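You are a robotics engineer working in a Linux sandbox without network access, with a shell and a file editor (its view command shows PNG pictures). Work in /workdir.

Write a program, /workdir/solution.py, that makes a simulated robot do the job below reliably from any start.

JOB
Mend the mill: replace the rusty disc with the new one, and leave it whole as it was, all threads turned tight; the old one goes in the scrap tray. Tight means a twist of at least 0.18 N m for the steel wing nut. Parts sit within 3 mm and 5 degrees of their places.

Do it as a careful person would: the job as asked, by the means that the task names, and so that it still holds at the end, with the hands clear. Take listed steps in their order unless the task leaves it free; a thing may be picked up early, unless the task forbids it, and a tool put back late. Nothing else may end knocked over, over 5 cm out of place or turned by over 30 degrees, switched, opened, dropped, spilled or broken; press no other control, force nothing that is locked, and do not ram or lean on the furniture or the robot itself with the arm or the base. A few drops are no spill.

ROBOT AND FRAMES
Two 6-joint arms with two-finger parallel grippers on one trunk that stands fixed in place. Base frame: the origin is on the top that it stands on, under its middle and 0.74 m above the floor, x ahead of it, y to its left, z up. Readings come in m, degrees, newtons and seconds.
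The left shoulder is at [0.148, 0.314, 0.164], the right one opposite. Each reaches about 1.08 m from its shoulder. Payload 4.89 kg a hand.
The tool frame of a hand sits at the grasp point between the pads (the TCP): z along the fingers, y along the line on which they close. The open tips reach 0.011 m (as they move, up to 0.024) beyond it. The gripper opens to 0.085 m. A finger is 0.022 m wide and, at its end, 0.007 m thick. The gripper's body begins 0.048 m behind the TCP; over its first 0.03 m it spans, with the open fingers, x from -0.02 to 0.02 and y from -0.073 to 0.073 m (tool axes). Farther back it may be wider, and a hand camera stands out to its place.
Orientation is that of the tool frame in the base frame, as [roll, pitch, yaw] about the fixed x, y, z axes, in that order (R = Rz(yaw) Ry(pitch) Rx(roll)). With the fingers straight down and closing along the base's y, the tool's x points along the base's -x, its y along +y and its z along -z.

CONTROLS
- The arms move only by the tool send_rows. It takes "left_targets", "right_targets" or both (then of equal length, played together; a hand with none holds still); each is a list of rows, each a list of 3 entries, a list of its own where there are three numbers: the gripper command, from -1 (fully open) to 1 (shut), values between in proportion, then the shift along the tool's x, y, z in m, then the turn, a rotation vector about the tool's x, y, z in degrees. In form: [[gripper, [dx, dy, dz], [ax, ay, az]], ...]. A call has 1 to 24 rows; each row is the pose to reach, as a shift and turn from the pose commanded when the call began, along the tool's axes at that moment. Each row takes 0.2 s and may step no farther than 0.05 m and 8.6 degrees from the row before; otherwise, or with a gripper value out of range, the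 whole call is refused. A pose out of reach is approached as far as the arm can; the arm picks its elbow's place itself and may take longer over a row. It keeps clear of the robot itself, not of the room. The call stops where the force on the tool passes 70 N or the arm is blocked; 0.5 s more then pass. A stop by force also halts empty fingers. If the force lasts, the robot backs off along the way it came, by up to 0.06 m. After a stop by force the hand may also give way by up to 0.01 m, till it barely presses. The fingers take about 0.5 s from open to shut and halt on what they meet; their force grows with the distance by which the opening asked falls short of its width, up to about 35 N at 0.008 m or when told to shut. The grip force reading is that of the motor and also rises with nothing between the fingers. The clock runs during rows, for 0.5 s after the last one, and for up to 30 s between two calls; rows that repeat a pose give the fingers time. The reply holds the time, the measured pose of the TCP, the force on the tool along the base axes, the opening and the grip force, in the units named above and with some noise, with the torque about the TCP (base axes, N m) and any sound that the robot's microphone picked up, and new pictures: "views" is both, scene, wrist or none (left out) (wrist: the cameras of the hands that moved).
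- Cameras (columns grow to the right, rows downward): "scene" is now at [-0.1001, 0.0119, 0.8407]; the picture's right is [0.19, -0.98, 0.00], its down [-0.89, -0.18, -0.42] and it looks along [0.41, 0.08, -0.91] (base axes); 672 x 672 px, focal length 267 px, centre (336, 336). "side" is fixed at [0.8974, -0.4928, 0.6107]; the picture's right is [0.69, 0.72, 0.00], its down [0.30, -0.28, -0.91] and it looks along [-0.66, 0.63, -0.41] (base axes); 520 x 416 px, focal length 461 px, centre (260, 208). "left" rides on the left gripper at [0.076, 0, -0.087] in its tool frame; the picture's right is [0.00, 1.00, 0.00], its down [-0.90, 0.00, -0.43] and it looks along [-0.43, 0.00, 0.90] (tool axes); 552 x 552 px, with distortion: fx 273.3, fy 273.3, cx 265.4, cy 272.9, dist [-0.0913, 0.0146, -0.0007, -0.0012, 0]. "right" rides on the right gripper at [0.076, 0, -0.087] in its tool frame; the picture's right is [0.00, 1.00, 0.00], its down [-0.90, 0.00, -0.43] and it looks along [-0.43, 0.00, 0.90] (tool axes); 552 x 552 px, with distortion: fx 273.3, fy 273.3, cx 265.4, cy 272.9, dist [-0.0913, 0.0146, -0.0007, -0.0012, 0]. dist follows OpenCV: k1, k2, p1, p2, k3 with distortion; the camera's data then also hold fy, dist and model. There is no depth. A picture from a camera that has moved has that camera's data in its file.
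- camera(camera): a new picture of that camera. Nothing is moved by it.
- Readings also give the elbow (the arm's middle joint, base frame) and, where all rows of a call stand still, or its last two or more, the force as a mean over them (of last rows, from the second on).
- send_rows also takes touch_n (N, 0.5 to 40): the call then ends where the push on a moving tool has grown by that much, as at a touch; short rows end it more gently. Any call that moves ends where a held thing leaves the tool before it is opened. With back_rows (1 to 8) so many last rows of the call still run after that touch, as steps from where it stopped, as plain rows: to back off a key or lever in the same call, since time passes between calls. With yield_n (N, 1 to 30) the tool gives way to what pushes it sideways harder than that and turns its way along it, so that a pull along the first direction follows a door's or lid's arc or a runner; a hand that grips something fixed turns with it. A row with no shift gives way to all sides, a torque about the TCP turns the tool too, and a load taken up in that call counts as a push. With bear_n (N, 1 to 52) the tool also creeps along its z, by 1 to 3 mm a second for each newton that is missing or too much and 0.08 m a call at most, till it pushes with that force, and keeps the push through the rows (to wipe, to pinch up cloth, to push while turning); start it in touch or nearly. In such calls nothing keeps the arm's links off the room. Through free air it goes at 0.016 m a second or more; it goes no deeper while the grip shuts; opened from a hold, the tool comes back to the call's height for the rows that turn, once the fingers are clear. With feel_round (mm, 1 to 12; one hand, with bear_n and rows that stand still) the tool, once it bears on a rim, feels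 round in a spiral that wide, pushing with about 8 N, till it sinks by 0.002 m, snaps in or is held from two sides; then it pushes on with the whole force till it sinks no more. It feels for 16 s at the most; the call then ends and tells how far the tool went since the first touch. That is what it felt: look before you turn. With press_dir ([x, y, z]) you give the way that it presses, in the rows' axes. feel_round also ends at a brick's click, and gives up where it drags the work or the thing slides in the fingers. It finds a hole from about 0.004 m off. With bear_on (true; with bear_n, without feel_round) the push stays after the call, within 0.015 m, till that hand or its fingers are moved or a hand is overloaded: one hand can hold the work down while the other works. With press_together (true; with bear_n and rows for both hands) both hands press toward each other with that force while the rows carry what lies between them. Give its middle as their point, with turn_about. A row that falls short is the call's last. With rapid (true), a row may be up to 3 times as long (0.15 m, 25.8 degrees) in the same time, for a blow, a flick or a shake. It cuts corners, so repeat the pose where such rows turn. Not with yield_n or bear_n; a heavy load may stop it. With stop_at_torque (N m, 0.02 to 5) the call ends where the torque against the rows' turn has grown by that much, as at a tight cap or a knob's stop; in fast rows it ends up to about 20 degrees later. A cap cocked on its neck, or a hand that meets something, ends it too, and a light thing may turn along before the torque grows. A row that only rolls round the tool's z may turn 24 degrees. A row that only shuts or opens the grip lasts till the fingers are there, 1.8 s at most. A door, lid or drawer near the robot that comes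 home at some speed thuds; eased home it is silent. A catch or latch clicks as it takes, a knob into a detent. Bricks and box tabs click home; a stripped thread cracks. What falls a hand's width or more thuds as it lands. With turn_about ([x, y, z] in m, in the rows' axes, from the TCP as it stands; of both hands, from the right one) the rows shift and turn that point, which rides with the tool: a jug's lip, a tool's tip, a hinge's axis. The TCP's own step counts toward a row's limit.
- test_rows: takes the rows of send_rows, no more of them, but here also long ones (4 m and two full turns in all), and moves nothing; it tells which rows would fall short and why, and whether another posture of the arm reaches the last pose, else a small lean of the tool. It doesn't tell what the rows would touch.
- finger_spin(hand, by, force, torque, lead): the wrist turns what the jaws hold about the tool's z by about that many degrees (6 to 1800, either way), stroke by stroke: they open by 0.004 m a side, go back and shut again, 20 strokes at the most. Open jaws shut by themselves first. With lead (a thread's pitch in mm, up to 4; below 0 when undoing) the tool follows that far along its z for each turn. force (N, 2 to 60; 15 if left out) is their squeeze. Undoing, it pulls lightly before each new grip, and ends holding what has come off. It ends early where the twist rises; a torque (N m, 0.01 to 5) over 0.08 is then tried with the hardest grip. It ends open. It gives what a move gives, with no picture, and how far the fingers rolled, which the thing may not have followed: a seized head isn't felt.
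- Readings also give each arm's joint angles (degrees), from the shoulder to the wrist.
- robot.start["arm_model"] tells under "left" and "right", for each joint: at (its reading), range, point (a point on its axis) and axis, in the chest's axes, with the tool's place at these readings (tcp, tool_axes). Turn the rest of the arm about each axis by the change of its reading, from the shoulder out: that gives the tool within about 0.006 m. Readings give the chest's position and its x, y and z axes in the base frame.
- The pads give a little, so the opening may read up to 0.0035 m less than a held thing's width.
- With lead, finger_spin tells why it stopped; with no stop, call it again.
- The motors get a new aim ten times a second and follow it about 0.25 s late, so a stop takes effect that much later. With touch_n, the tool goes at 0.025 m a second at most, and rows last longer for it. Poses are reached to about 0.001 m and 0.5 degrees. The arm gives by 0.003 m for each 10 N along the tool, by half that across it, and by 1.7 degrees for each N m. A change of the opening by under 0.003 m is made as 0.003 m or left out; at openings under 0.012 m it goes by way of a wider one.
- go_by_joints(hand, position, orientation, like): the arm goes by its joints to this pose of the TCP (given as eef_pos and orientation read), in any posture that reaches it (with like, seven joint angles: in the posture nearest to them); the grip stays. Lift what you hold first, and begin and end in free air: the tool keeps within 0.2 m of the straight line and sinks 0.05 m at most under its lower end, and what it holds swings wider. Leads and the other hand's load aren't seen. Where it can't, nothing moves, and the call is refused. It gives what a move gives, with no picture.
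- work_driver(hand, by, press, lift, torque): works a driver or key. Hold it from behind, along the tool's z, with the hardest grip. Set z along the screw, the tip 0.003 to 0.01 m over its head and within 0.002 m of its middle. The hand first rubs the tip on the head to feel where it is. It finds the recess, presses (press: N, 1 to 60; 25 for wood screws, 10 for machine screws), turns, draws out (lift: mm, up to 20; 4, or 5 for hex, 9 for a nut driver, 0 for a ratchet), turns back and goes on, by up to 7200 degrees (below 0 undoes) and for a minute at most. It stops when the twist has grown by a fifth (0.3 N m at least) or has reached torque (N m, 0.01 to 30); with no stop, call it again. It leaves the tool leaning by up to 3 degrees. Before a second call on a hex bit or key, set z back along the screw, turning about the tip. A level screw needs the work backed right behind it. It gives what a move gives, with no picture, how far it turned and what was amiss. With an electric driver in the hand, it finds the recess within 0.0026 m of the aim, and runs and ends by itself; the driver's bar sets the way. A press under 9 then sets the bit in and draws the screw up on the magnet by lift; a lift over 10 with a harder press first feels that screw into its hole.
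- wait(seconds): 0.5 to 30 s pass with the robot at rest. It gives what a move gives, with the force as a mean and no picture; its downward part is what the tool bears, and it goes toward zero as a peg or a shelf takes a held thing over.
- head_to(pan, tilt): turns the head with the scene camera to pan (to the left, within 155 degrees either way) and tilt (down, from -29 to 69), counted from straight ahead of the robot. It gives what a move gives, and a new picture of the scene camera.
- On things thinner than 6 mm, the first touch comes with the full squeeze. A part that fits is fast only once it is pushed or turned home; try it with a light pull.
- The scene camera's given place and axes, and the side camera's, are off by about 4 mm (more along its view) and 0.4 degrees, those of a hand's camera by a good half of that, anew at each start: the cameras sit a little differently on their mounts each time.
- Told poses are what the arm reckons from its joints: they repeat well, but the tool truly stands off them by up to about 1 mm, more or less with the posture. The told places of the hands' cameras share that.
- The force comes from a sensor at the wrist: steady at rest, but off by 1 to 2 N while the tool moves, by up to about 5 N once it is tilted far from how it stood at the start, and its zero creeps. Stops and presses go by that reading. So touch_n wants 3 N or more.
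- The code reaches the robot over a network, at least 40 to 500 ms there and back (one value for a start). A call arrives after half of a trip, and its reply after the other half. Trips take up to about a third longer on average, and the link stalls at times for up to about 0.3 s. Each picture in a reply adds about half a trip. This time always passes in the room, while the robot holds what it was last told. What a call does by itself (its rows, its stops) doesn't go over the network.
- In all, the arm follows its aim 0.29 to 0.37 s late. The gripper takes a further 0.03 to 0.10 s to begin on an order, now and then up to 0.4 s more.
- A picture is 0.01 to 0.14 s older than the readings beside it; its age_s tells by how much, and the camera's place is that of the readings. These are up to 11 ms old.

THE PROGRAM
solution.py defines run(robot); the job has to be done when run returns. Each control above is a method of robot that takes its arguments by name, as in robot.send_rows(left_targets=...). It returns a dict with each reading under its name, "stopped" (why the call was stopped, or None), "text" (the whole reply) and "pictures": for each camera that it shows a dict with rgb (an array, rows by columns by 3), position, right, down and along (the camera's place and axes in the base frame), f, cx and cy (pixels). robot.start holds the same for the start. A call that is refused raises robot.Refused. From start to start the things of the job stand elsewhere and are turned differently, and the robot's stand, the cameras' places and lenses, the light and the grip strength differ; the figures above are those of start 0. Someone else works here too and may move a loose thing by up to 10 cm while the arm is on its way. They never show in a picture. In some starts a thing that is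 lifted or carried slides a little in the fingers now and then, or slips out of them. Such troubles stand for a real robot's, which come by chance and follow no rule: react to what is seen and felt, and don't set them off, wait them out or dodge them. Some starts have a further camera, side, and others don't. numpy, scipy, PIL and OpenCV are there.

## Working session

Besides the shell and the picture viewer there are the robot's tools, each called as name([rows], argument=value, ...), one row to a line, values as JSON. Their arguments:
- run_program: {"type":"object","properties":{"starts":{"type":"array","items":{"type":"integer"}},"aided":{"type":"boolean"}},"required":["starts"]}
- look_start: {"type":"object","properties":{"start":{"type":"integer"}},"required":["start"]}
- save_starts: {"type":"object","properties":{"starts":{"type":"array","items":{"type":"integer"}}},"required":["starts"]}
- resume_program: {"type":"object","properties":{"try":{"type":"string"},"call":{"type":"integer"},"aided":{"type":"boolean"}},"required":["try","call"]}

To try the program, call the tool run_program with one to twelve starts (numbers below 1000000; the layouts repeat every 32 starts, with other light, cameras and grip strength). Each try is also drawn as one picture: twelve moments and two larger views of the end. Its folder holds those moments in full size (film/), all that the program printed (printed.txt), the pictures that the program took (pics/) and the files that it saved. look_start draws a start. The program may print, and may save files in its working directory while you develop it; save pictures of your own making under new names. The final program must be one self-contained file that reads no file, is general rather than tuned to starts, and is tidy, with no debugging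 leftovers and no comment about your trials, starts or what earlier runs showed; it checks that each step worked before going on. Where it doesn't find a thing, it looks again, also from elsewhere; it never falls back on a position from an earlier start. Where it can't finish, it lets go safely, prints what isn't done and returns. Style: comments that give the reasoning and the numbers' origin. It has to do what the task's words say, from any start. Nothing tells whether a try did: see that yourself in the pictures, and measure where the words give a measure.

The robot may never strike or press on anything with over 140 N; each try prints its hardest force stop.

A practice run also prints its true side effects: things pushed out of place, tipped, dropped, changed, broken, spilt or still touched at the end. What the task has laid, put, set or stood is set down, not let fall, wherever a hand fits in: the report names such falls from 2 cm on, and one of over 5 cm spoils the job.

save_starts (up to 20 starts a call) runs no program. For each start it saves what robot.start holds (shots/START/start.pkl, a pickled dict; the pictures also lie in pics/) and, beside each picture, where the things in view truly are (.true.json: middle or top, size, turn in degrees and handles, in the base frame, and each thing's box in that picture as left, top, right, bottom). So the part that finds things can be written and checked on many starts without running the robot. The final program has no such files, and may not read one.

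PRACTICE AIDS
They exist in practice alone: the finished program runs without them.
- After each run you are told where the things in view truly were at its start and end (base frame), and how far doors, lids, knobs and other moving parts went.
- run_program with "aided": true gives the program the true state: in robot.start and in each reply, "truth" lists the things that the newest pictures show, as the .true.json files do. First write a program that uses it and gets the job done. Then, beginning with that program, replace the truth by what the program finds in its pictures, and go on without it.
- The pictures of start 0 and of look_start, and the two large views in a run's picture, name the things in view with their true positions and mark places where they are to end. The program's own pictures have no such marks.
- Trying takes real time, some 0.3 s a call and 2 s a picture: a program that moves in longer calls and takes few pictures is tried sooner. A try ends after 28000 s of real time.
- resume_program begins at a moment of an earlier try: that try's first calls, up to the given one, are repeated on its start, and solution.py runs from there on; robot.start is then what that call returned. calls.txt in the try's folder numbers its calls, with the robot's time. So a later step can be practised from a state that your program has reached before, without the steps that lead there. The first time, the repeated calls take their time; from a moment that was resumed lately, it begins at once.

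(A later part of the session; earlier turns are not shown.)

```bash
cd /workdir && grep -h -B2 -A3 "hand out of reach" runs/050_start307/log.txt runs/050_start342/log.txt | cut -c1-330 | sed 's/ y\[.*//' ; grep -l "hand out of reach" runs/04[2-8]*/log.txt; grep -c refused runs/046*/log.txt | tr '\n' ' '; grep -h -A12 "DROPPED\|Slip" runs/050_start349/log.txt | tail -14 | cut -c1-150
```

```text
   clasp ['first nut'] -> None #497 845.2 cpu0 w 4.0 N[-3,-140,21]/0
    #502 852.4 stopped in row 5: the held thing left the tool  [  -6.9 -228.7   62.4] [1.6, 1.3, 0.3] 0.0
    #503 856.0 ["right hand out of reach, approached as far as the arm can: row 7 (row 7: the arm would meet the robot's body  [  53.1 -226.9   59.5] [0.8, 1.6, 1.4] 0.0
TEST Trouble('a pose was out of reach') #503 N[-1,-142,21]/0
    refused #505 [  27.7 -184.    93.9] travel right hand would fall short: row 2, 3, 4 (row 2: the arm would meet the robot's body; short by 0.001 m and 10.0 degrees;
   spot ['first nut'] -> (0.196,<[  -7.8 -234.6   24. ] up-0.52 y-21>) #510 866.1 cpu3
--
   clasp ['first nut'] -> None #652 1108.8 cpu0 w 4.0 N[-1,-142,21]/0
    #657 1118.3 stopped in row 18: the held thing left the tool  [  89.6 -232.2   93. ] [0.3, 0.8, 0.7] 0.0
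    #658 1121.8 ["right hand out of reach, approached as far as the arm can: row 8 (row 8: the arm would meet the robot's body  [ 146.1 -227.1   76.1] [0.6, 1.1, 0.3] 0.0
TEST Trouble('a pose was out of reach') #658 N[-1,-142,21]/0
   spot ['first nut'] -> (0.204,<[  62.6 -266.3   20. ] up-1.00 y-16>) #662 1124.3 cpu2
   find first nut <[  62.  -267.7    0.3] up1.00 y152> err [ 1.  -0.7  0.1] views 3 proof 0.23 #671 1136.7
--
   clasp ['first nut'] -> None #728 1181.2 cpu0 w 3.9 N[-45,-333,21]/0
    #733 1189.1 stopped in row 15: the held thing left the tool  [  98.2 -214.8   71.8] [0.0, -0.1, -3.5] 0.0
    #734 1191.6 ["right hand out of reach, approached as far as the arm can: row 6 (row 6: the arm would meet the robot's body  [ 137.  -215.9   65.5] [-0.6, -0.9, -4.4] 0.0
TEST Trouble('a pose was out of reach') #734 N[-45,-333,21]/0
runs/046_start224/log.txt:0 runs/046_start226/log.txt:0 runs/046_start227/log.txt:0 runs/046_start228/log.txt:0 runs/046_start230/log.txt:3 runs/046_start241/log.txt:0 runs/046_start243/log.txt:0 runs/046_start246/log.txt:3 runs/046_start247/log.txt:2 runs/046_start249/log.txt:2 runs/046_start253/log.txt:0 runs/046_start255/log.txt:2    best set down the first nut (<[ -35.2 -319.9    0. ] up1.00 y30>,20,-0.00595) gap 7
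   landing ['first nut'] -> (<[ -35.2 -319.9    0. ] up1.00 y30>,<[ -38.4 -305.8   26.6] up-0.71 y103>,0.05) #467 783.2 cpu0
   pick first nut <[ 143.5 -105.     7.3] up0.00 y175> tilt 25 to axis 65 (0.05,0.0345,0.004)
   clasp ['first nut'] -> None #473 797.8 cpu0 w 35.2 N[-6,-139,21]/0 y[93,100,124]/90 n[66,40,125]/90 n[144,-95,7]/90 R[108,100,124]/90
    #477 806.2 stopped in row 15: the held thing left the tool  [  44.2 -246.4   52.3] [1.6, 0.6, 0.1] 0.0
FAIL Slip('a part slipped out of the fingers') #478 N[-6,-139,21]/0 y[93,100,124]/90 n[66,40,125]/90 n[63,-290,7]/90 R[108,100,124]/90
   spot ['first nut'] -> (0.345,<[  59.9 -280.3    7.3] up0.00 y14>) #483 814.8 cpu5
   find first nut <[  61.5 -279.7    7.3] up0.00 y14> err [1.  0.7 0.3] views 3 proof 0.35 #493 830.3
   best set down the first nut (<[ 155.9 -127.7    7.3] up0.00 y74>,0,-0.0259) gap 8
   landing ['first nut'] -> (<[ 155.9 -127.7    7.3] up0.00 y74>,<[ 163.8 -130.    29. ] up-0.87 y164>,0.05) #495 830.3 cpu0
   pick first nut <[  61.5 -279.7    7.3] up0.00 y14> tilt 30 to axis 120 (0.05,0.0345,0.004)
   let_go [] -> None #502 847.3 cpu0 w 49.7 N[-6,-139,21]/0 y[93,100,124]/90 n[66,40,125]/90 n[62,-255,7]/90 R[108,100,124]/90
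FAIL Trouble('the fingers missed the first nut') #502 N[-6,-139,21]/0 y[93,100,124]/90 n[66,40,125]/90 n[62,-255,7]/90 R[108,100,124]/90
CYCLE 1 False 847.3
```

```bash
cd /workdir && wc -l src/*.py && cat build.sh && cat src/1_base.py src/2_arm.py
```

```text
   131 src/1_base.py
   303 src/2_arm.py
   232 src/3_hand.py
   244 src/4_see.py
   226 src/5_world.py
   310 src/6_eyes.py
   641 src/7_job.py
  2087 total
#!/bin/bash
# build.sh [extra files]: concatenates the modules into solution.py
cd /workdir; cat "$@" > solution.py; python3 -m py_compile solution.py && wc -l solution.py
"""Mend a hand mill: swap its rusty grinding disc for the new one.

Two wing nuts clamp a yoke over the disc. One arm does the work while the other stands aside:

1. It finds the mill, the new disc and the scrap tray with its hand camera.
2. It winds both nuts off and stands them by the bench's edge.
3. It draws the yoke back on its studs, lifts the rusty disc out and lays it in the tray.
4. It pushes the new disc onto the shaft and the yoke home.
5. It winds both nuts on again and tightens them, measuring the twist with the wrist's force sensor.

The robot's camera post and the arm's own foot leave little room, and the controller doesn't know
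the room, so the program has its own model of both and plans every way. Each step checks its result;
after a slip or a miss it looks where things are now and begins again.
"""

from collections import namedtuple
from contextlib import suppress
from functools import partial, reduce
from itertools import chain, product

import cv2
import numpy as np
from scipy import ndimage
from scipy.spatial import ConvexHull
from scipy.spatial.transform import Rotation

# Lengths are in metres and angles in degrees; a pose is a 4 x 4 matrix.
MM = 0.001
X, Y, Z = np.eye(3)


class Trouble(Exception):
    """A step went wrong; the text says how. A new look and a new try may mend it."""


class NoRoom(Trouble):
    """No pose or way keeps clear of everything. Nothing has moved."""


class Slip(Trouble):
    """What was held has left the fingers, or its place between them."""


# ---------------------------------------------------------------- geometry

def norm(v):
    return np.sqrt(np.einsum("...i,...i->...", v, v))


def unit(v):
    v = np.asarray(v, float)
    return v / np.maximum(norm(v), 1e-12)[..., None]


def pose(place=(0, 0, 0), axes=np.eye(3)):
    result = np.eye(4)
    result[:3, :3], result[:3, 3] = axes, place
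    return result


def shift(x=0.0, y=0.0, z=0.0):
    return pose((x, y, z))


def turn(axis, angle):
    return pose(axes=Rotation.from_rotvec(unit(axis) * np.radians(angle)).as_matrix())


def aimed(place, z, x):
    """The pose whose z is given and whose x is as near as can be to the one given."""
    z = unit(z)
    x = unit(x - z * np.dot(x, z))
    return pose(place, np.column_stack([x, np.cross(z, x), z]))


def inverse(a):
    return np.linalg.inv(a)


def carry(a, points):
    """Points given in the frame of pose a, in the frame that a is given in."""
    return np.asarray(points, float) @ a[:3, :3].T + a[:3, 3]


def twist(a):
    """The rotation vector of a pose, or of each of many."""
    return np.degrees(Rotation.from_matrix(a[..., :3, :3]).as_rotvec())


def straight(a, b, step, angle=8.0):
    """Evenly spaced poses on the straight way from a (left out) to b."""
    move, spin = b[:3, 3] - a[:3, 3], twist(inverse(a) @ b)
    count = int(max(1, np.ceil(norm(move) / step), np.ceil(norm(spin) / angle)))
    return [pose(move * t) @ a @ turn(spin, norm(spin) * t) for t in np.arange(1, count + 1) / count]


# A solid is a function that gives the signed distance of points from it.

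def capsule(a, b, radius):
    a, way = np.asarray(a, float), np.subtract(b, a)

    def distance(points):
        off = points - a
        part = np.clip(off @ way / max(way @ way, 1e-12), 0, 1)
        return norm(off - part[..., None] * way) - radius
    return distance


def outside(*beyond):
    """Distance from a body, given how far points lie beyond each of its square-set faces."""
    return np.sqrt(sum(np.maximum(b, 0) ** 2 for b in beyond)) + np.minimum(reduce(np.maximum, beyond), 0)


def cylinder(a, b, radius):
    middle, axis, half = np.add(a, b) / 2, unit(np.subtract(b, a)), norm(np.subtract(b, a)) / 2

    def distance(points):
        off = points - middle
        along = off @ axis
        return outside(np.abs(along) - half, norm(off - along[..., None] * axis) - radius)
    return distance


def box(frame, low, high):
    back, middle, half = inverse(frame), np.add(low, high) / 2, np.subtract(high, low) / 2

    def distance(points):
        return outside(*np.moveaxis(np.abs(carry(back, points) - middle) - half, -1, 0))
    return distance


# ---------------------------------------------------------------- the robot's shape

FULL_WIDTH = 0.085
# The hand camera in the tool frame (data sheet): x is the picture's right, z the view.
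CAMERA = aimed((0.076, 0, -0.087), (-0.43, 0, 0.903), Y)
# The controller refuses poses that bring the arm near the rest of the robot or near its own
# limbs; by the post it treats the gripper like a rod 0.1 m thick (all probed with test_rows).
BODY_GAP, OWN_GAP = 0.005, 0.025
GUARD = np.array([(0, 0, z, 0.049) for z in (-0.06, -0.085, -0.11)])


def tip_reach(width):
    """How far the finger tips stand beyond the TCP: they swing on a parallelogram."""
    return np.interp(width, (0, 0.026, 0.043, 0.064, 0.085), (0.0242, 0.0242, 0.0223, 0.0181, 0.0111))


def gripper_balls(width):
    """Balls (x, y, z, radius in the tool frame) that fill the fingers, links, palm, plug and camera.

    The outline is that of the data sheet, refined with side views of one hand from the other.
    """
    half, tip = width / 2 / MM, tip_reach(width) / MM
    joint, knee = np.array([half + 19, tip - 52]), np.array([53 + half * 0.24, -62 - half * 0.4])
    balls = [(0, 0, -68, 20), (0, 0, -95, 24), (0, 0, -122, 38), (0, 0, -145, 38), (58, 0, -113, 14), (-36, 0, -99, 16)]
    for side in (-1, 1):
        balls += [(83, side * 6, -101, 19), (0, side * 26, -80, 20), *((-46, side * 8, z, 10) for z in (-93, -112))]
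        for x in (-1, 1):
            balls += [(x * 7, side * (half + 3.5), tip - 4, 4.5)]
            balls += [(x * 4.5, side * (half + 6.5), tip - back, 7) for back in (13, 24, 35)]
            balls += [(x * 8, side * y, z, 12) for y, z in (joint, (joint + knee) / 2, knee, (50, -88))]
    return np.array(balls) * MM


def post_solids():
    """The camera post, which is part of the robot: foot, plate, leaning pole and head."""
    return [cylinder((0, 0, 0), (0, 0, 0.08), 0.05),
            box(pose(), (-0.115, -0.026, 0.08), (0.075, 0.026, 0.10)),
            capsule((0, 0, 0.10), (-0.16, 0, 0.772), 0.015),
            capsule((-0.15, 0, 0.84), (-0.12, 0, 0.84), 0.12)]


def beads(a, b, radius):
    """A row of balls that stands in for a capsule."""
    return np.linspace([*a, radius], [*b, radius], int(2 + 2 * norm(np.subtract(b, a)) / radius))


def post_balls():
    """The post as it hides things from a camera."""
    return np.vstack([beads((0, 0, 0.01), (0, 0, 0.05), 0.055), beads((0, 0, 0.10), (-0.16, 0, 0.772), 0.021),
                      *(beads((-0.11, y, 0.09), (0.064, y, 0.09), 0.016) for y in (-0.015, 0.015))])


class Arm:
    """Kinematics of one arm, for many postures at once.

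    Both are the same six-joint arm with three parallel axes, the left one mirrored. Only
    the posture of the start is used (arm ahead, elbow up, wrist not flipped), so that every
    way can be sent as plain rows.
    """

    def __init__(self, start, name):
        model = start["arm_model"][name]
        real = [0, 1, 3, 4, 5, 6]                      # the third entry is no joint
        at = np.array(model["point"])[real] + start["chest position"]
        across = np.array(model["axis"][1])
        self.mirror = np.array([1.0, -np.sign(at[0, 1]), 1.0])
        self.shoulder = at[0]
        self.upper, self.fore = (norm(v - across * (v @ across)) for v in (at[2] - at[1], at[3] - at[2]))
        self.aside = abs((at[4] - at[0]) @ across)
        self.wrist = norm(at[5] - at[4]) / np.sqrt(2)  # the last point lies as far along the tool
        self.tool = norm(np.add(model["tcp"], start["chest position"]) - at[5]) + self.wrist
        self.limits = np.array(model["range"])[real] + [2, -2]
        self.limits[4] = 14, 166                       # away from the wrist's dead points
        self.limits[2] = 15, 157.5                     # the elbow neither stretched nor folded shut

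    def chain(self, joints):
        """Elbow, the three wrist points, the parallel axes' direction and the tool's pose."""
        q = np.radians(np.atleast_2d(joints)).T[..., None]
        ahead, across = np.cos(q[0]) * X + np.sin(q[0]) * Y, np.cos(q[0]) * Y - np.sin(q[0]) * X

        def leaning(angle):
            return np.sin(angle) * ahead + np.cos(angle) * Z
        link = leaning(q[1] + q[2] - q[3] + np.pi / 2)
        z = np.cos(q[4]) * across + np.sin(q[4]) * leaning(q[1] + q[2] - q[3] + np.pi)
        x = -np.cos(q[5]) * link - np.sin(q[5]) * np.cross(z, link)
        elbow = self.upper * leaning(q[1])
        first = elbow + self.fore * leaning(q[1] + q[2])
        second = first + self.aside * across
        third = second + self.wrist * link
        points = [self.shoulder + p * self.mirror for p in (elbow, first, second, third, third + self.tool * z)]
        x, z = x * self.mirror, z * self.mirror
        tool = np.tile(np.eye(4), (len(x), 1, 1))
        tool[:, :3] = np.stack([x, np.cross(z, x), z, points[4]], -1)
        return points[:4], across * self.mirror, tool

    def tools(self, joints):
        return self.chain(joints)[2]

    def solve(self, poses):
        """Joint angles for tool poses; NaN where there are none within the limits."""
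        poses = np.asarray(poses).reshape(-1, 4, 4)
        x, z = poses[:, :3, 0] * self.mirror, poses[:, :3, 2] * self.mirror
        third = (poses[:, :3, 3] - self.shoulder) * self.mirror - self.tool * z
        with np.errstate(invalid="ignore", divide="ignore"):
            q0 = np.arctan2(third[:, 1], third[:, 0]) - np.arcsin(self.aside / norm(third[:, :2]))
            ahead = np.column_stack([np.cos(q0), np.sin(q0), 0 * q0])
            across = np.cross(Z, ahead)
            link = unit(np.cross(z, across))
            second = third - self.wrist * link
            out, up = (second * ahead).sum(1), second[:, 2]
            q2 = np.arccos((out ** 2 + up ** 2 - self.upper ** 2 - self.fore ** 2) / (2 * self.upper * self.fore))
            q1 = np.arctan2(out, up) - np.arctan2(self.fore * np.sin(q2), self.upper + self.fore * np.cos(q2))
            q3 = q1 + q2 + np.pi / 2 - np.arctan2((link * ahead).sum(1), link[:, 2])
            q4 = np.arccos((z * across).sum(1))
            q5 = np.arctan2(-(x * np.cross(z, link)).sum(1), -(x * link).sum(1))
            middle = self.limits.mean(1)
            joints = (np.degrees(np.column_stack([q0, q1, q2, q3, q4, q5])) - middle + 180) % 360 - 180 + middle
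            joints[~((joints >= self.limits[:, 0]) & (joints <= self.limits[:, 1])).all(1)] = np.nan
        return joints

    def limbs(self, joints):
        """Capsules (end, end, radius) round the arm's housings and tubes, shoulder first."""
        (elbow, first, second, third), across, tool = self.chain(joints)
        link, z = unit(third - second), tool[:, :3, 2]
        return [(self.shoulder + 0.04 * across, self.shoulder + 0.155 * across, 0.063),
                (self.shoulder + 0.138 * across, elbow + 0.138 * across, 0.052),
                (elbow + 0.01 * across, elbow + 0.155 * across, 0.063),
                (elbow + 0.007 * across, first + 0.007 * across, 0.042),
                (first - 0.015 * across, second, 0.042),
                (second - 0.02 * link, third, 0.042),
                (third - 0.02 * z, third + 0.085 * z, 0.041)], tool

    def foot(self):
        return capsule(self.shoulder * (1, 1, 0), self.shoulder + 0.01 * Z, 0.07)

    def solids(self, joints, width):
        """The whole arm as an obstacle for the other one."""
        limbs, tool = self.limbs(joints)
        hand = [(carry(tool[0], (0, -0.045, -0.07)), carry(tool[0], (0, 0.045, -0.07)), 0.04),
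                (carry(tool[0], (0, 0, -0.13)), carry(tool[0], (0.083, 0, -0.101)), 0.035),
                (carry(tool[0], (0, -width / 2, 0)), carry(tool[0], (0, width / 2, 0)), 0.03)]
        return [self.foot()] + [capsule(a[0], b[0], r) for a, b, r in limbs] + [capsule(*c) for c in hand]

    def balls(self, joints, width):
        """The whole arm as it hides things from a camera; that camera's own case is left out."""
        limbs, tool = self.limbs(joints)
        hand = gripper_balls(width)
        hand = hand[hand[:, 0] < 0.05]
        return np.vstack([beads(self.shoulder * (1, 1, 0), self.shoulder + 0.04 * Z, 0.08),
                          *(beads(a[0], b[0], radius + 0.006) for a, b, radius in limbs),
                          np.column_stack([carry(tool[0], hand[:, :3]), hand[:, 3] + 0.002])])

    def room(self, joints, balls, body, things):
        """The least gap round the arm in each posture; -1 for postures that don't exist.

        balls ride on the tool, body holds the solids of the rest of the robot and things
        those of the room.
        """
        joints = np.atleast_2d(joints)
        gap, real = np.full(len(joints), -1.0), ~np.isnan(joints[:, 0])
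        if not real.any():
            return gap
        limbs, tool = self.limbs(joints[real])
        points, radii = [], []
        for (a, b, radius), count in zip(limbs, (3, 11, 4, 11, 5, 5, 5)):
            points.append(a[:, None] + (b - a)[:, None] * np.linspace(0, 1, count)[:, None])
            radii += [radius] * count
        balls = np.vstack([GUARD, balls])
        points.append(np.einsum("nij,kj->nki", tool[:, :3, :3], balls[:, :3]) + tool[:, None, :3, 3])
        hand = len(radii)
        wrist, guard = hand - 15, slice(hand, hand + len(GUARD))
        points, radii = np.concatenate(points, 1), np.r_[radii, balls[:, 3]]
        to_body, to_things = radii.copy(), radii.copy()
        to_body[:guard.stop] += BODY_GAP
        to_things[guard] = 0
        to_things[wrist - 11:wrist] += 0.02            # the forearm's housings bulge beyond its tube
        gaps = [(solid(points) - to_body).min(1) for solid in body]
        gaps += [(solid(points) - to_things).min(1) for solid in things]
        # Against its own limbs: wrist and hand can meet foot and upper arm, the hand the forearm too.
        own = [(self.foot()(points[:, wrist:]) - to_things[wrist:]).min(1)]
        for (a, b, radius), begin in zip(limbs, (wrist, wrist, hand, hand)):
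            off, way = points[:, begin:] - a[:, None], (b - a)[:, None]
            part = np.clip((off * way).sum(2) / (way * way).sum(2), 0, 1)
            own.append((norm(off - part[..., None] * way) - to_things[begin:]).min(1) - radius)
        gaps.append(3 * (np.min(own, 0) - OWN_GAP))    # OWN_GAP is a berth already: little more is wanted
        gap[real] = np.min(gaps, 0)
        return gap


# How far (m) the hand can move for a degree of each joint, roughly: for spacing the checks.
SWEEP = np.radians([0.6, 0.7, 0.55, 0.3, 0.26, 0.1])


def between(a, b, step=0.012):
    """Postures from a (left out) to b."""
    count = int(max(1, np.ceil(norm((b - a) * SWEEP) / step)))
    return a + (b - a) * (np.arange(1, count + 1) / count)[:, None]


def through(corners):
    return np.vstack([corners[:1]] + [between(a, b) for a, b in zip(corners, corners[1:])])


def grow_trees(start, goal, blocked, limits, random):
    """Some free way: two trees of straight joint moves are grown towards each other."""
    def grow(tree, towards):
        index = int(np.argmin(norm((np.array([joints for joints, _ in tree]) - towards) * SWEEP)))
        way = between(tree[index][0], towards)
        bad = blocked(way)
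        reach = int(np.argmax(bad)) - 2 if bad.any() else len(way)
        if reach > 0:
            tree.append((way[reach - 1], index))
        return reach > 0, not bad.any()

    def branch(tree):
        way, index = [], len(tree) - 1
        while index is not None:
            joints, index = tree[index]
            way.append(joints)
        return way

    trees = [(start, None)], [(goal, None)]
    for count in range(300):
        one, other = trees[count % 2], trees[1 - count % 2]
        sample = start + (goal - start) * random.random() + random.normal(size=6) * (10 + count / 6)
        if grow(one, np.clip(sample, *limits.T))[0] and grow(other, one[-1][0])[1]:
            return through(branch(trees[0])[::-1] + branch(trees[1])[1:])
    return None


def plan(arm, start, goal, room, seed=0, toll=None):
    """A list of postures from start to goal that keeps clear, or None.

    First tried are ways that rise at both ends and pass the pole on the arm's own side, then a
    search; at last the corners are cut. With a toll (a weight for each place of the TCP) the way
    is also bent towards where that is low. A wide berth is preferred, but near the ends no more
    is asked than the ends themselves have.
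    """
    ends = np.array([start, goal])
    at_ends, random = room(ends) - 0.002, np.random.default_rng(seed)

    def blocked(way):
        near = at_ends + 0.15 * np.maximum(norm((way[:, None] - ends) * SWEEP) - 0.04, 0)
        return room(way) < np.minimum(berth, near.min(1))

    def length(way, weighted=bool(toll)):
        steps = norm(np.diff(way, axis=0) * SWEEP)
        if weighted:
            places = arm.tools(way)[:, :3, 3]
            steps = (steps / 2 + norm(np.diff(places, axis=0))) * toll((places[1:] + places[:-1]) / 2)
        return steps.sum()

    def leave(tool, height, aside, level):
        """Postures that take the tool up, round the front of the pole to the arm's side, and down to a level."""
        side, poses = np.sign(arm.shoulder[1]), [shift(z=max(height - tool[2, 3], 0.01)) @ tool]
        if aside and side * tool[1, 3] < 0.05:
            poses.append(shift(x=max(0.1 - tool[0, 3], 0)) @ poses[-1])
            poses.append(shift(y=side * 0.08 - tool[1, 3]) @ poses[-1])
        if aside and side * tool[1, 3] < aside:
            poses.append(shift(y=side * aside - poses[-1][1, 3]) @ poses[-1])
        if level:
            poses.append(shift(z=level - poses[-1][2, 3]) @ poses[-1])
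        return [joints for joints in arm.solve(poses) if not np.isnan(joints[0])]

    def improved(way, rounds, bend):
        for _ in range(rounds):
            i, j = np.sort(random.choice(len(way), 2, replace=False))
            corners = way[[i, j]]
            if bend and random.random() < 0.8:
                middle, size = arm.tools((way[(i + j) // 2] + corners.mean(0)) / 2)[0], length(corners, False)
                push, spin = random.normal(size=(2, 3))
                middle = arm.solve(pose((push - Z) * 0.12 * size) @ middle @ turn(spin, 30 * size))[0]
                corners = corners if np.isnan(middle[0]) else np.insert(corners, 1, middle, 0)
            cut = through(corners)
            if length(cut) < 0.98 * length(way[i:j + 1]) and not blocked(cut).any():
                way = np.vstack([way[:i], cut, way[j + 1:]])
        return way

    hows = list(product((0.12, 0.2, 0.28, 0.36, 0.45), (0, 0.14, 0.24), (0, 0.06, 0.09) if toll else [0]))
    ups, downs = ([leave(tool, *how) for how in hows] for tool in arm.tools(ends))
    pairs = list(zip(ups, downs))
    if toll:
        pairs += [*product(ups, [downs[0], []]), *product([ups[0], []], downs)]
    plain = [through(ends)] + [through([start, *up, *down[::-1], goal]) for up, down in pairs]
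    if toll:
        plain.sort(key=lambda way: length(way[::4]))
    # Berths to try, each by a plain way or by search; a seed other than 0 asks for a new way, so for search.
    found, berths = [], (0.018, 0.011) if toll else (0.03, 0.018)
    for count, (berth, search) in enumerate([*product(berths, [seed]), (0.018, True), (0.008, seed), (0.008, True)]):
        if count > bool(toll) and any(length(way, False) < 1.6 * length(ends, False) + 0.6 for way, _ in found):
            break
        if search:
            way = grow_trees(start, goal, blocked, arm.limits, random)
        else:
            way = next((way for way in plain if not any(blocked(way[::step]).any() for step in (6, 1))), None)
        if way is not None:
            found.append((improved(way, 60 * (length(way, False) > 1.01 * length(ends, False)), False), berth))
    if not found:
        return None
    way, berth = min(found, key=lambda entry: length(entry[0]) * (1 - 10 * entry[1]))
    return improved(way, 400, True) if toll else way
```

```bash
cd /workdir && cat src/3_hand.py src/5_world.py
```

```text
# ---------------------------------------------------------------- moving a hand

def thinned(poses, count):
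    """At most so many of the poses, the last one among them."""
    return [poses[index] for index in np.unique(np.linspace(len(poses) - 1, 0, count).round().astype(int))]


class Link:
    """The robot, with its newest readings and the solids that stand round it."""

    def __init__(self, robot):
        self.robot, self.latest = robot, robot.start
        self.things = {}                               # name -> solids, to keep clear of
        self.shapes = {}                               # name -> shape and frame, for what pictures show
        self.over_bench = None                         # the space above the bench, as a solid
        self.random = np.random.default_rng(0)
        self.doubt = 0.0                               # how much chance enters into choices, so that a new try differs
        self.hands = {name: Hand(self, name) for name in ("left", "right")}

    def call(self, control, **arguments):
        try:
            reply = getattr(self.robot, control)(**arguments)
        except self.robot.Refused as refusal:
            raise Trouble(f"the robot refused a move ({refusal})") from None
        self.latest = {**self.latest, **reply}         # a picture comes without readings
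        return reply

    def record(self, name, shape, frame, solids):
        self.things[name], self.shapes[name] = solids, (shape, frame)

    def forget(self, name):
        self.things.pop(name, None)
        self.shapes.pop(name, None)

    def frame(self, name):
        return self.shapes[name][1]

    def solids(self, without=()):
        return [solid for name, solids in self.things.items() if name not in without for solid in solids]

    def elbow_room(self, points, without=(), heights=(0.02,)):
        """How far it is to all that stands on the bench, from some points taken at those heights."""
        solids = self.solids(("room", *without)) + post_solids() + [hand.arm.foot() for hand in self.hands.values()]
        return np.min([solid(points * (1, 1, 0) + height * Z) for solid in solids for height in heights], 0)

    def peril(self, points):
        """How bad it is to carry a part at some points: if it slips, it skips by a third of its fall."""
        height = np.maximum(points[:, 2], 0.02)
        free = np.minimum(self.elbow_room(points) - 0.04, -self.over_bench(points) - 0.01)
        return 1 + 25 * height + 5 * np.exp(-np.maximum(free, 0) / (0.3 * height))


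class Hand:
    """One arm with its gripper and camera."""

    def __init__(self, link, name):
        self.link, self.name, self.arm = link, name, Arm(link.latest, name)
        self.aim = self.pose                           # the pose commanded last; rows count from it
        self.opening = FULL_WIDTH                      # the width commanded last
        self.load = None                               # balls round what it holds, in the tool frame
        self.mount_error = np.eye(4)                   # how the camera sits off its told place

    def reading(self, name):
        return np.array(self.link.latest[f"{self.name}_{name}"], float)

    @property
    def pose(self):
        return pose(self.reading("eef_pos"),
                    Rotation.from_euler("xyz", self.reading("orientation"), degrees=True).as_matrix())

    @property
    def joints(self):
        return np.delete(self.reading("joint angles"), 2)

    @property
    def width(self):
        return float(self.reading("width"))

    @property
    def other(self):
        return next(hand for hand in self.link.hands.values() if hand is not self)

    @property
    def solids(self):
        return self.arm.solids(self.joints, self.width)

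    def room(self, width=None, load=None, without=()):
        """A function that gives the gap round this arm for postures, as things stand now."""
        balls = gripper_balls(self.width if width is None else width)
        body, things = post_solids() + self.other.solids, self.link.solids(without)
        if load is None:
            return lambda joints: self.arm.room(joints, balls, body, things)
        # A load is kept over the bench, where it can be found again if it slips.
        return lambda joints: np.fmin(self.arm.room(joints, np.vstack([balls, load]), body, things),
                                      -self.link.over_bench(self.arm.tools(joints)[:, :3, 3]) - 0.02)

    def gaps(self, ways, width, without=()):
        """The least gap round the arm along each of some ways (equally long lists of poses).

        width is the fingers' opening: one for all poses of a way, or one for each.
        """
        if not len(ways):
            return np.zeros(0)
        joints = self.arm.solve(ways).reshape(len(ways), -1, 6)
        # A joint that would have to unwind by a full turn on the way rules that way out.
        gaps = np.where((np.abs(np.diff(joints, axis=1)) > 90).any((1, 2)), -1.0, 1.0)
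        for step, opening in enumerate(np.broadcast_to(width, joints.shape[1])):
            left = gaps > 0
            gaps[left] = np.minimum(gaps[left], self.room(opening, without=without)(joints[left, step]))
        return gaps

    def choices(self, options, way, cost, width, without=(), enough=0.012, least=0, low=False):
        """The options whose ways are clear, by most room (up to enough) less their cost (in m).

        On a low way the bench is always near the finger tips, so there it counts for less.
        """
        ways = np.array([way(*option) for option in options])
        gaps = self.gaps(ways, width, without)
        clear = np.flatnonzero(gaps > least)
        if low:
            gaps[clear] = np.minimum(4 * gaps[clear], self.gaps(ways[clear], width, ("room", *without)))
        merit = np.minimum(gaps, enough) + self.link.doubt * self.link.random.random(len(gaps))
        for index in sorted(clear, key=lambda index: cost(*options[index]) - merit[index])[:25]:
            poses = ways[index]
            # Ask the controller too, for a way 2 mm nearer to the pole than is planned.
            nearer = [pose(2 * MM * unit(((-0.04, 0, 0) - carry(p, -0.09 * Z)) * (1, 1, 0))) @ p for p in poses]
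            lead = self.route(nearer[0], self.room(without=self.link.things))
            if lead is not None and self.allows(thinned(lead, 12) + thinned(nearer, 12)):
                yield options[index]

    def best(self, options, way, cost, purpose, **what):
        for option in self.choices(options, way, cost, **what):
            return option
        raise NoRoom(f"there is no room to {purpose}")

    def rows(self, poses):
        rows, grip, last = [], 1 - 2 * self.opening / FULL_WIDTH, np.zeros(3)
        for step in inverse(self.aim) @ np.array(poses):
            spin = twist(step)                         # past half a turn it has to go on, not flip over
            last = min((spin + whole * unit(spin) for whole in (0, -360, 360)), key=lambda v: norm(v - last))
            rows.append([grip, step[:3, 3].tolist(), last.tolist()])
        return {f"{self.name}_targets": rows}

    def allows(self, poses):
        """Whether the controller, which has a check of its own, would play these poses."""
        try:
            return "fall short" not in self.link.robot.test_rows(**self.rows(thinned(poses, 24)))["text"]
        except self.link.robot.Refused:
            return False

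    def send(self, poses, **options):
        """Play the poses as rows. Tells whether a stop that was asked for ended them early."""
        for first in range(0, len(poses), 24):
            part = poses[first:first + 24]
            reply = self.link.call("send_rows", **self.rows(part), **options)
            why = reply["stopped"] or ("a pose was out of reach" if "out of reach" in reply["text"] else "")
            if "row's line" in why:                    # a touch leaves the aim on the way
                way = [p for a, b in zip([self.aim] + part, part) for p in straight(a, b, 0.2 * MM)]
                self.aim = min(way, key=lambda p, at=self.pose: norm(p[:3, 3] - at[:3, 3]))
            else:
                self.aim = self.pose if why or "bear_n" in options else part[-1]
            if self.load is not None and ("left the tool" in why or self.width < 2 * MM):
                self.check_load()
            if any(word in why for word in ("its limit", "blocked", "out of reach")):
                raise Trouble(why)
            if why:
                return True
        return False

    def check_load(self):
        """The load has moved in the fingers: shut them to feel whether it is gone."""
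        load, self.load = self.load, None
        self.grip(0)
        if self.width < 2 * MM:
            raise Slip("a part slipped out of the fingers")
        self.load = load
        raise Slip("a part shifted in the fingers")

    def line(self, goal, step=0.015, **options):
        return self.send(straight(self.aim, goal, step), **options)

    def move(self, by, step=0.015, **options):
        return self.line(pose(by) @ self.aim, step, **options)

    def grip(self, width):
        self.opening = width
        self.send([self.aim])

    def route(self, goal, room, *how):
        """Rows along a planned way to a pose, or None."""
        start, end = self.arm.solve([self.aim, goal])
        start = self.joints if np.isnan(start[0]) else start
        way = plan(self.arm, start, end, room, *how) if room(end)[0] > 0 else None
        if way is None:
            return None
        # The arm lags and so cuts corners: rows are no longer than the gap round it allows.
        way = np.vstack([between(a, b, 2 * MM) for a, b in zip(way, way[1:])])
        tools, stride = self.arm.tools(way), np.clip(room(way), 0.015, 0.042)
        poses, last = [self.aim], way[0]
        for joints, tool, most in zip(way, tools, stride):
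            step = inverse(poses[-1]) @ tool
            if (norm(step[:3, 3]) > most or norm(twist(step)) > 7.0
                    or norm((joints - last) * SWEEP) > 1.5 * most):
                poses.append(tool)
                last = joints
        return poses[1:] + straight(poses[-1], goal, 0.045, 8.4)

    def travel(self, goal, opening=None):
        """Go to a pose through free air; the fingers may change meanwhile."""
        if opening is not None:
            self.opening = opening
        room = self.room(max(self.width, self.opening), self.load)
        for seed in range(4):
            poses = self.route(goal, room, seed, None if self.load is None else self.link.peril)
            if poses is not None and self.allows(poses):
                self.send(poses)
                return self.settle()
        raise NoRoom(f"no free way was found for the {self.name} arm")

    def settle(self):
        """In free air, take out what the tool is off its aim, so that errors don't add up."""
        goal, off = self.aim, inverse(self.aim) @ self.pose
        if norm(off[:3, 3]) > 0.8 * MM or norm(twist(off)) > 0.5:
            self.aim = self.pose
            self.line(goal)

    def force(self, goal):
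        """Go to a pose close by and give the force on the tool there, as a mean over 0.6 s."""
        self.send([goal] * 4)
        return self.reading("wrist_force")


# ---------------------------------------------------------------- the mill and its parts
# Sizes were measured in close pictures; shapes and rods are given in mm. The mill's frame lies on
# the shaft, in the plane where the nuts seat: x up, z out of the mill. A part's frame lies in its
# flat face, z along its bore; a nut's wings spread along x.

SHAFT_HEIGHT = 0.125
STUD = 0.060                  # the two studs lie this far to either side of the shaft
THREAD = 0.006                # a nut is free after six turns of 1 mm
NUT_OFF = 0.016               # and 3 mm clear of its stud's tip when it is this far out
DISC_HOME = -0.053            # where the disc's face lies when it is home
# The disc leaves the shaft after 31 mm. With the yoke 37 mm back it can be lifted out between
# the sleeves with 3 mm to spare on both sides, and the yoke still hangs on the studs.
DISC_OUT, YOKE_OUT = 0.034, 0.037
DISC_THICK = 0.0085           # of its plate
HOPPER_BACK, HOPPER_TOP = 144.5, 116.5
TRAY_SIZE, TRAY_FLOOR, TRAY_WALL = np.array([0.144, 0.124]), 0.004, 0.030
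# The mill is bolted halfway along its bench and faces the front edge, which is about this far off.
BENCH_DEPTH, BENCH_HALF, MILL_INSET = 0.7, 0.6, 0.17


def disc_pieces(z=0):
    at = shift(z=z)
    return lathe((0, 30), (0.7, 42), (4.5, 42), (8.5, 38), at=at), lathe((8.5, 13.2), (42, 13.2), at=at)


def wing(side):
    edge = [(6.5, 1.5), (10.5, 2), (15.5, 7), (17.8, 12), (17.8, 17), (14.3, 20), (11, 19.5), (8.2, 15), (5.5, 9)]
    return [(side * x, y, z) for x, z in edge for y in (-1.9, 1.9)]


BODY_PIECES = [lathe((-89, 31), (-69, 42), (-54, 42)), lathe((-180, 30), (-89, 30)),
               lathe((40, 23), (80, 50), (HOPPER_TOP, 54), at=shift(z=-HOPPER_BACK) @ turn(Y, 90)),
               block((-6.5, 6.5), (-60, 60), (-70.5, -61)),
               *(lathe((-74, 10.2), (-59.5, 10.2), at=shift(y=y)) for y in (-60, 60))]
YOKE_PIECES = [block((-7, 7), (-60, 60), (-8, -0.5)), lathe((-9, 12), (4.7, 12)), lathe((4.7, 2.7), (16.2, 2.7)),
               lathe((16.2, 12), (25.5, 12)), *(lathe((-59.5, 8.3), (0.2, 8.3), at=shift(y=y)) for y in (-60, 60))]
STAND_PIECES = [block((-125, -115), (-45, 45), (-176, -70)), block((-125, 0), (-24, 24), (-146, -96)),
                block((-110, 15), (-12, 12), (-214, -180)), lathe((-304, 16), (-204, 16), at=shift(x=-95))]
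WHOLE_MILL = Shape(*BODY_PIECES, *YOKE_PIECES, *disc_pieces(DISC_HOME / MM))
BARE_MILL, YOKE = Shape(*BODY_PIECES, *STAND_PIECES), Shape(*YOKE_PIECES)
HOPPER_RIM = Shape(lathe((-0.5, 53), (0, 53)))
BENCH = Shape(block((-BENCH_DEPTH / MM, 0), (-BENCH_HALF / MM, BENCH_HALF / MM), (-0.5, 0)))


def mill_pose(x, y, heading):
    return aimed((x, y, SHAFT_HEIGHT), turn(Z, heading)[:3, 0], Z)


def rods(frame, *rows):
    """Cylinders from rows of (end, end, radius)."""
    return [cylinder(*carry(frame, np.array([a, b]) * MM), radius * MM) for a, b, radius in rows]


def mill_solids(mill):
    plate = box(mill, np.array([-125, -46, -177]) * MM, np.array([-111, 46, -69]) * MM)
    return rods(mill,
                ((80, 0, -144), (117, 0, -144), 55), ((55, 0, -144), (80, 0, -144), 50),    # hopper
                ((30, 0, -144), (55, 0, -144), 36),
                ((0, 0, -210), (0, 0, -79), 32), ((0, 0, -84), (0, 0, -53), 45),            # body, bell
                ((0, -62, -66), (0, 62, -66), 12),                                          # lugs
                ((-125, 0, -121), (0, 0, -121), 26), ((-125, 0, -121), (-103, 0, -121), 36),  # stand
                ((-105, 0, -204), (0, 0, -204), 14), ((-95, 0, -302), (-95, 0, -204), 17)   # crank
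                ) + [plate]


def yoke_solids(mill, slide):
    yoke = mill @ shift(z=slide)
    sleeves = [((0, v, -59), (0, v, 0), 8) for v in (-60, 60)]
    bar = box(yoke, np.array([-7, -60, -8]) * MM, np.array([7, 60, 0]) * MM)
    return rods(yoke, *sleeves, ((0, 0, -11), (0, 0, 26), 12)) + [bar]


def stud_solids(mill):
    return rods(mill, *(((0, v, -59), (0, v, 13), 2.5) for v in (-60, 60)))


def tray_solids(tray):
    """Its four walls."""
    walls = []
    for axis, side in product((0, 1), (-1, 1)):
        low, high = np.r_[-TRAY_SIZE / 2 - 0.003, 0], np.r_[TRAY_SIZE / 2 + 0.003, TRAY_WALL + 0.002]
        low[axis], high[axis] = np.sort(side * (TRAY_SIZE[axis] / 2 + np.array([-0.001, 0.003])))
        walls.append(box(tray, low, high))
    return walls


def bench_solids(bench, side):
    """The bench (its frame: on the front edge, x outward) and the room round it.

    Walls are assumed right behind it and beside the end where the idle arm stands. On the
    working arm's side (the sign of y) the shoulder overhangs the end, so only low things can be there.
    """
    def beyond(xs, near, top):
        ys = np.sort([side * near, side * 2 * np.sign(near)])
        return box(bench, (xs[0], ys[0], -1), (xs[1], ys[1], top))
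    return [box(bench, (-BENCH_DEPTH, -BENCH_HALF, -0.12), (0, BENCH_HALF, 0)),
            box(bench, (-1, -2, -1), (-BENCH_DEPTH - 0.01, 2, 2)), beyond((-1, 2), -BENCH_HALF - 0.035, 2),
            beyond((-1, 0), BENCH_HALF, 0.06), beyond((-1, 0), BENCH_HALF + 0.2, 0.3),
            beyond((-1, -0.35), BENCH_HALF, 0.3)]


def ring(radius, height, size, count):
    angles = np.arange(count) * 2 * np.pi / count
    return [(radius * np.cos(a), radius * np.sin(a), height, size) for a in angles]


def side_hold(tilt, height, depth):
    """The tool in a part's frame: coming from +x, tilted from the bore's axis by so much, with
    the camera towards the part's face and the finger tips reaching past the axis by depth."""
    lean = turn(Y, tilt)[:3, :3]
    along = -lean[:, 2]
    return aimed(Z * height + along * (depth - tip_reach(0)), along, lean[:, 0])


class Kind:
    """A kind of loose thing: its shape, and the ways it can rest with its middle over the origin.

    It looks the same after turning by its period; proven is a credit (see there) that look-alikes don't reach.
    """

    def __init__(self, shape, radius, solids, period, proven, tumbles=()):
        self.shape, self.radius, self.solids, self.period, self.proven = shape, radius * MM, solids, period, proven
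        step = min(15, 360 // radius)                  # degrees; its rim moves by 6 mm for each
        frames = [turn(Z, yaw) for yaw in range(0, period, step)]
        frames += [turn(Z, yaw) @ tumble for tumble in tumbles for yaw in range(0, 360, step)]
        self.rests = [inverse(self.ground(frame)) @ frame for frame in frames]

    def ground(self, frame):
        """The place that it rests on, under its middle."""
        return pose((*carry(frame, self.shape.middle)[:2], carry(frame, self.shape.ends)[..., 2].min()))

    def record(self, link, name, frame):
        link.record(name, self.shape, frame, self.solids(frame))


class Part(Kind):
    """A kind of thing that the fingers take.

    steps (from, to, radius) and balls stand in for it at rest and in the hand. For the side hold,
    the pads' middle is pad_height over its face, they open so wide and shut on about the gauge.
    """

    def __init__(self, shape, steps, period, proven, tumbles, balls, gauge, pad_height, opening):
        rows = [((0, 0, a), (0, 0, b), radius) for a, b, radius in steps]
        super().__init__(shape, steps[0][2], lambda frame: rods(frame, *rows), period, proven, tumbles)
        self.balls, self.turns = np.array(balls) * MM, [turn(Z, yaw) for yaw in range(0, 360, max(period, 15))]
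        self.gauge, self.pad_height, self.opening = gauge * MM, pad_height * MM, opening * MM

    def load(self, hold):
        """Its balls in the frame of a tool that holds it so."""
        return np.column_stack([carry(inverse(hold), self.balls[:, :3]), self.balls[:, 3]])

    def tipped(self, hold, angle):
        """Its frame when it is tipped on its edge so that the tool stands steeper by an angle."""
        frame = turn(np.cross(Z, hold[:3, 2]), angle)
        return shift(z=-self.ground(frame)[2, 3]) @ frame


TRAY = Kind(Shape(*(block(*sides, (0, 30)) for s in (-1, 1)
                    for sides in (((s * 72, s * 75), (-59, 59)), ((-69, 69), (s * 62, s * 65))))),
            radius=90, solids=tray_solids, period=180, proven=0.2)
# A nut is pinched flat by both wings, above its hub. Fallen over, it rests on its hub's rim and
# both wings, or on its hub's side and one wing; rarely it stays upside down or on a wing's end.
# The two thin pieces draw the ends of its bore.
NUT = Part(Shape(lathe((0, 7.3), (9.5, 6.7)), wing(-1), wing(1),
                 *(lathe((z - 0.3, 3.2), (z + 0.3, 3.2)) for z in (0, 9.5))),
           steps=[(0, 20, 18)], period=180, proven=0.15,
           tumbles=[turn(X, 117), *(turn(X, 90) @ turn(Z, roll) for roll in (-17, 17)), turn(X, 180), turn(Y, 121)],
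           balls=[(0, 0, 7, 7), (10, 0, 13, 7), (-10, 0, 13, 7)], gauge=4.5, pad_height=24, opening=32)
# A disc is pinched by its hub; fallen over, it rests on its rim and the hub's end.
DISC = Part(Shape(*disc_pieces(), lathe((41.5, 6.3), (42.3, 6.3))),
            steps=[(0, 10, 42), (10, 42, 14)], period=1, proven=0.3, tumbles=[turn(Y, 129), turn(Y, 180)],
            balls=ring(37, 5, 5.5, 20) + ring(22, 6, 6, 8) + [(0, 0, 29, 14)], gauge=27.5, pad_height=26.5, opening=40)


def low_hold(tilt):
    """The tool tilted so much, with the pads' lowest corner 2.5 mm over the ground."""
    return side_hold(tilt, 0.0025 + 0.011 * np.sin(np.radians(tilt)), 0)


def upright(frame):
    return frame[2, 2] > 0.99


def on_edge(frame):
    """Whether a nut stands on its wings' edges."""
    return abs(frame[2, 1]) < 0.5 and not upright(frame)


# Holds with their costs; the fingers' opening, what they then shut on, and how far they sink first.
Pinches = namedtuple("Pinches", "holds opening gauge sink")


def pinches(kind, frame):
    """Ways to pick up a part that rests on the bench: those that hold it in a known attitude,
    so that it can be stood anywhere, and rough ones that only serve to shift it."""
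    def both_ways(holds):
        """With the camera on either side. The steeper the tool stands, the better."""
        return [(hold @ turn(Z, flip), cost + 0.012 * (1 + (frame @ hold)[2, 2]))
                for hold, cost in holds if (frame @ hold)[2, 2] < -0.25 for flip in (0, 180)]

    def low(point, heading, tilt):
        """A low hold with the pads' lowest corner by a point of the part."""
        ground = pose((*carry(frame, point)[:2], kind.ground(frame)[2, 3]))
        return inverse(frame) @ ground @ turn(Z, heading) @ shift(x=-0.007 * (tilt > 0)) @ low_hold(tilt)

    if kind is DISC:
        by_hub = both_ways((spin @ side_hold(tilt, 0.03, depth), -0.3 * depth) for spin in kind.turns
                           for tilt in (0, 15, 30, 45, 60, 72) for depth in (0.014, 0.008))
        by_rim = both_ways((spin @ aimed((0.03 + tip_reach(0), 0, 0.0045), -X, Y), 0) for spin in kind.turns)
        exact = Pinches(by_hub, 0.05, kind.gauge, 0)
        return exact, exact if upright(frame) else Pinches(by_rim, 0.03, None, 0)
    # A lying nut is taken from wing tip to wing tip only: jaws that shut along its bore lever it
    # against the bench. A standing one may also be taken askew, as it then turns flat between them.
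    across = np.degrees(np.arctan2(*(frame[1::-1, 1] if upright(frame) else frame[1::-1, 2])))
    offs, gauge = ((0, -15, 15, -50, 50, -70, 70), None) if upright(frame) else ((0, -15, 15), 0.0345)
    rough = Pinches(both_ways((low(0.013 * Z, across + side + off, tilt), 2e-4 * abs(off)) for side in (0, 180)
                              for off in offs for tilt in (0, 15, 30, 45, 60, 70)), 0.05, gauge, 0.004)
    if upright(frame):                                 # flat by the wings, the tips just clear of the hub
        return Pinches(both_ways((spin @ shift(x=0.0065) @ side_hold(tilt, 0.0115, 0) @ shift(x=-0.003), 0)
                                 for spin in kind.turns for tilt in range(0, 46, 15)), 0.03, None, 0), rough
    # The more the tool leans away from a lying nut's face, the steeper it stands when the nut is stood up.
    leaning = both_ways((low(0.0145 * Z, across, tilt), -2.5e-4 * tilt) for tilt in range(15, 66, 10))
    return rough._replace(holds=leaning), rough
```

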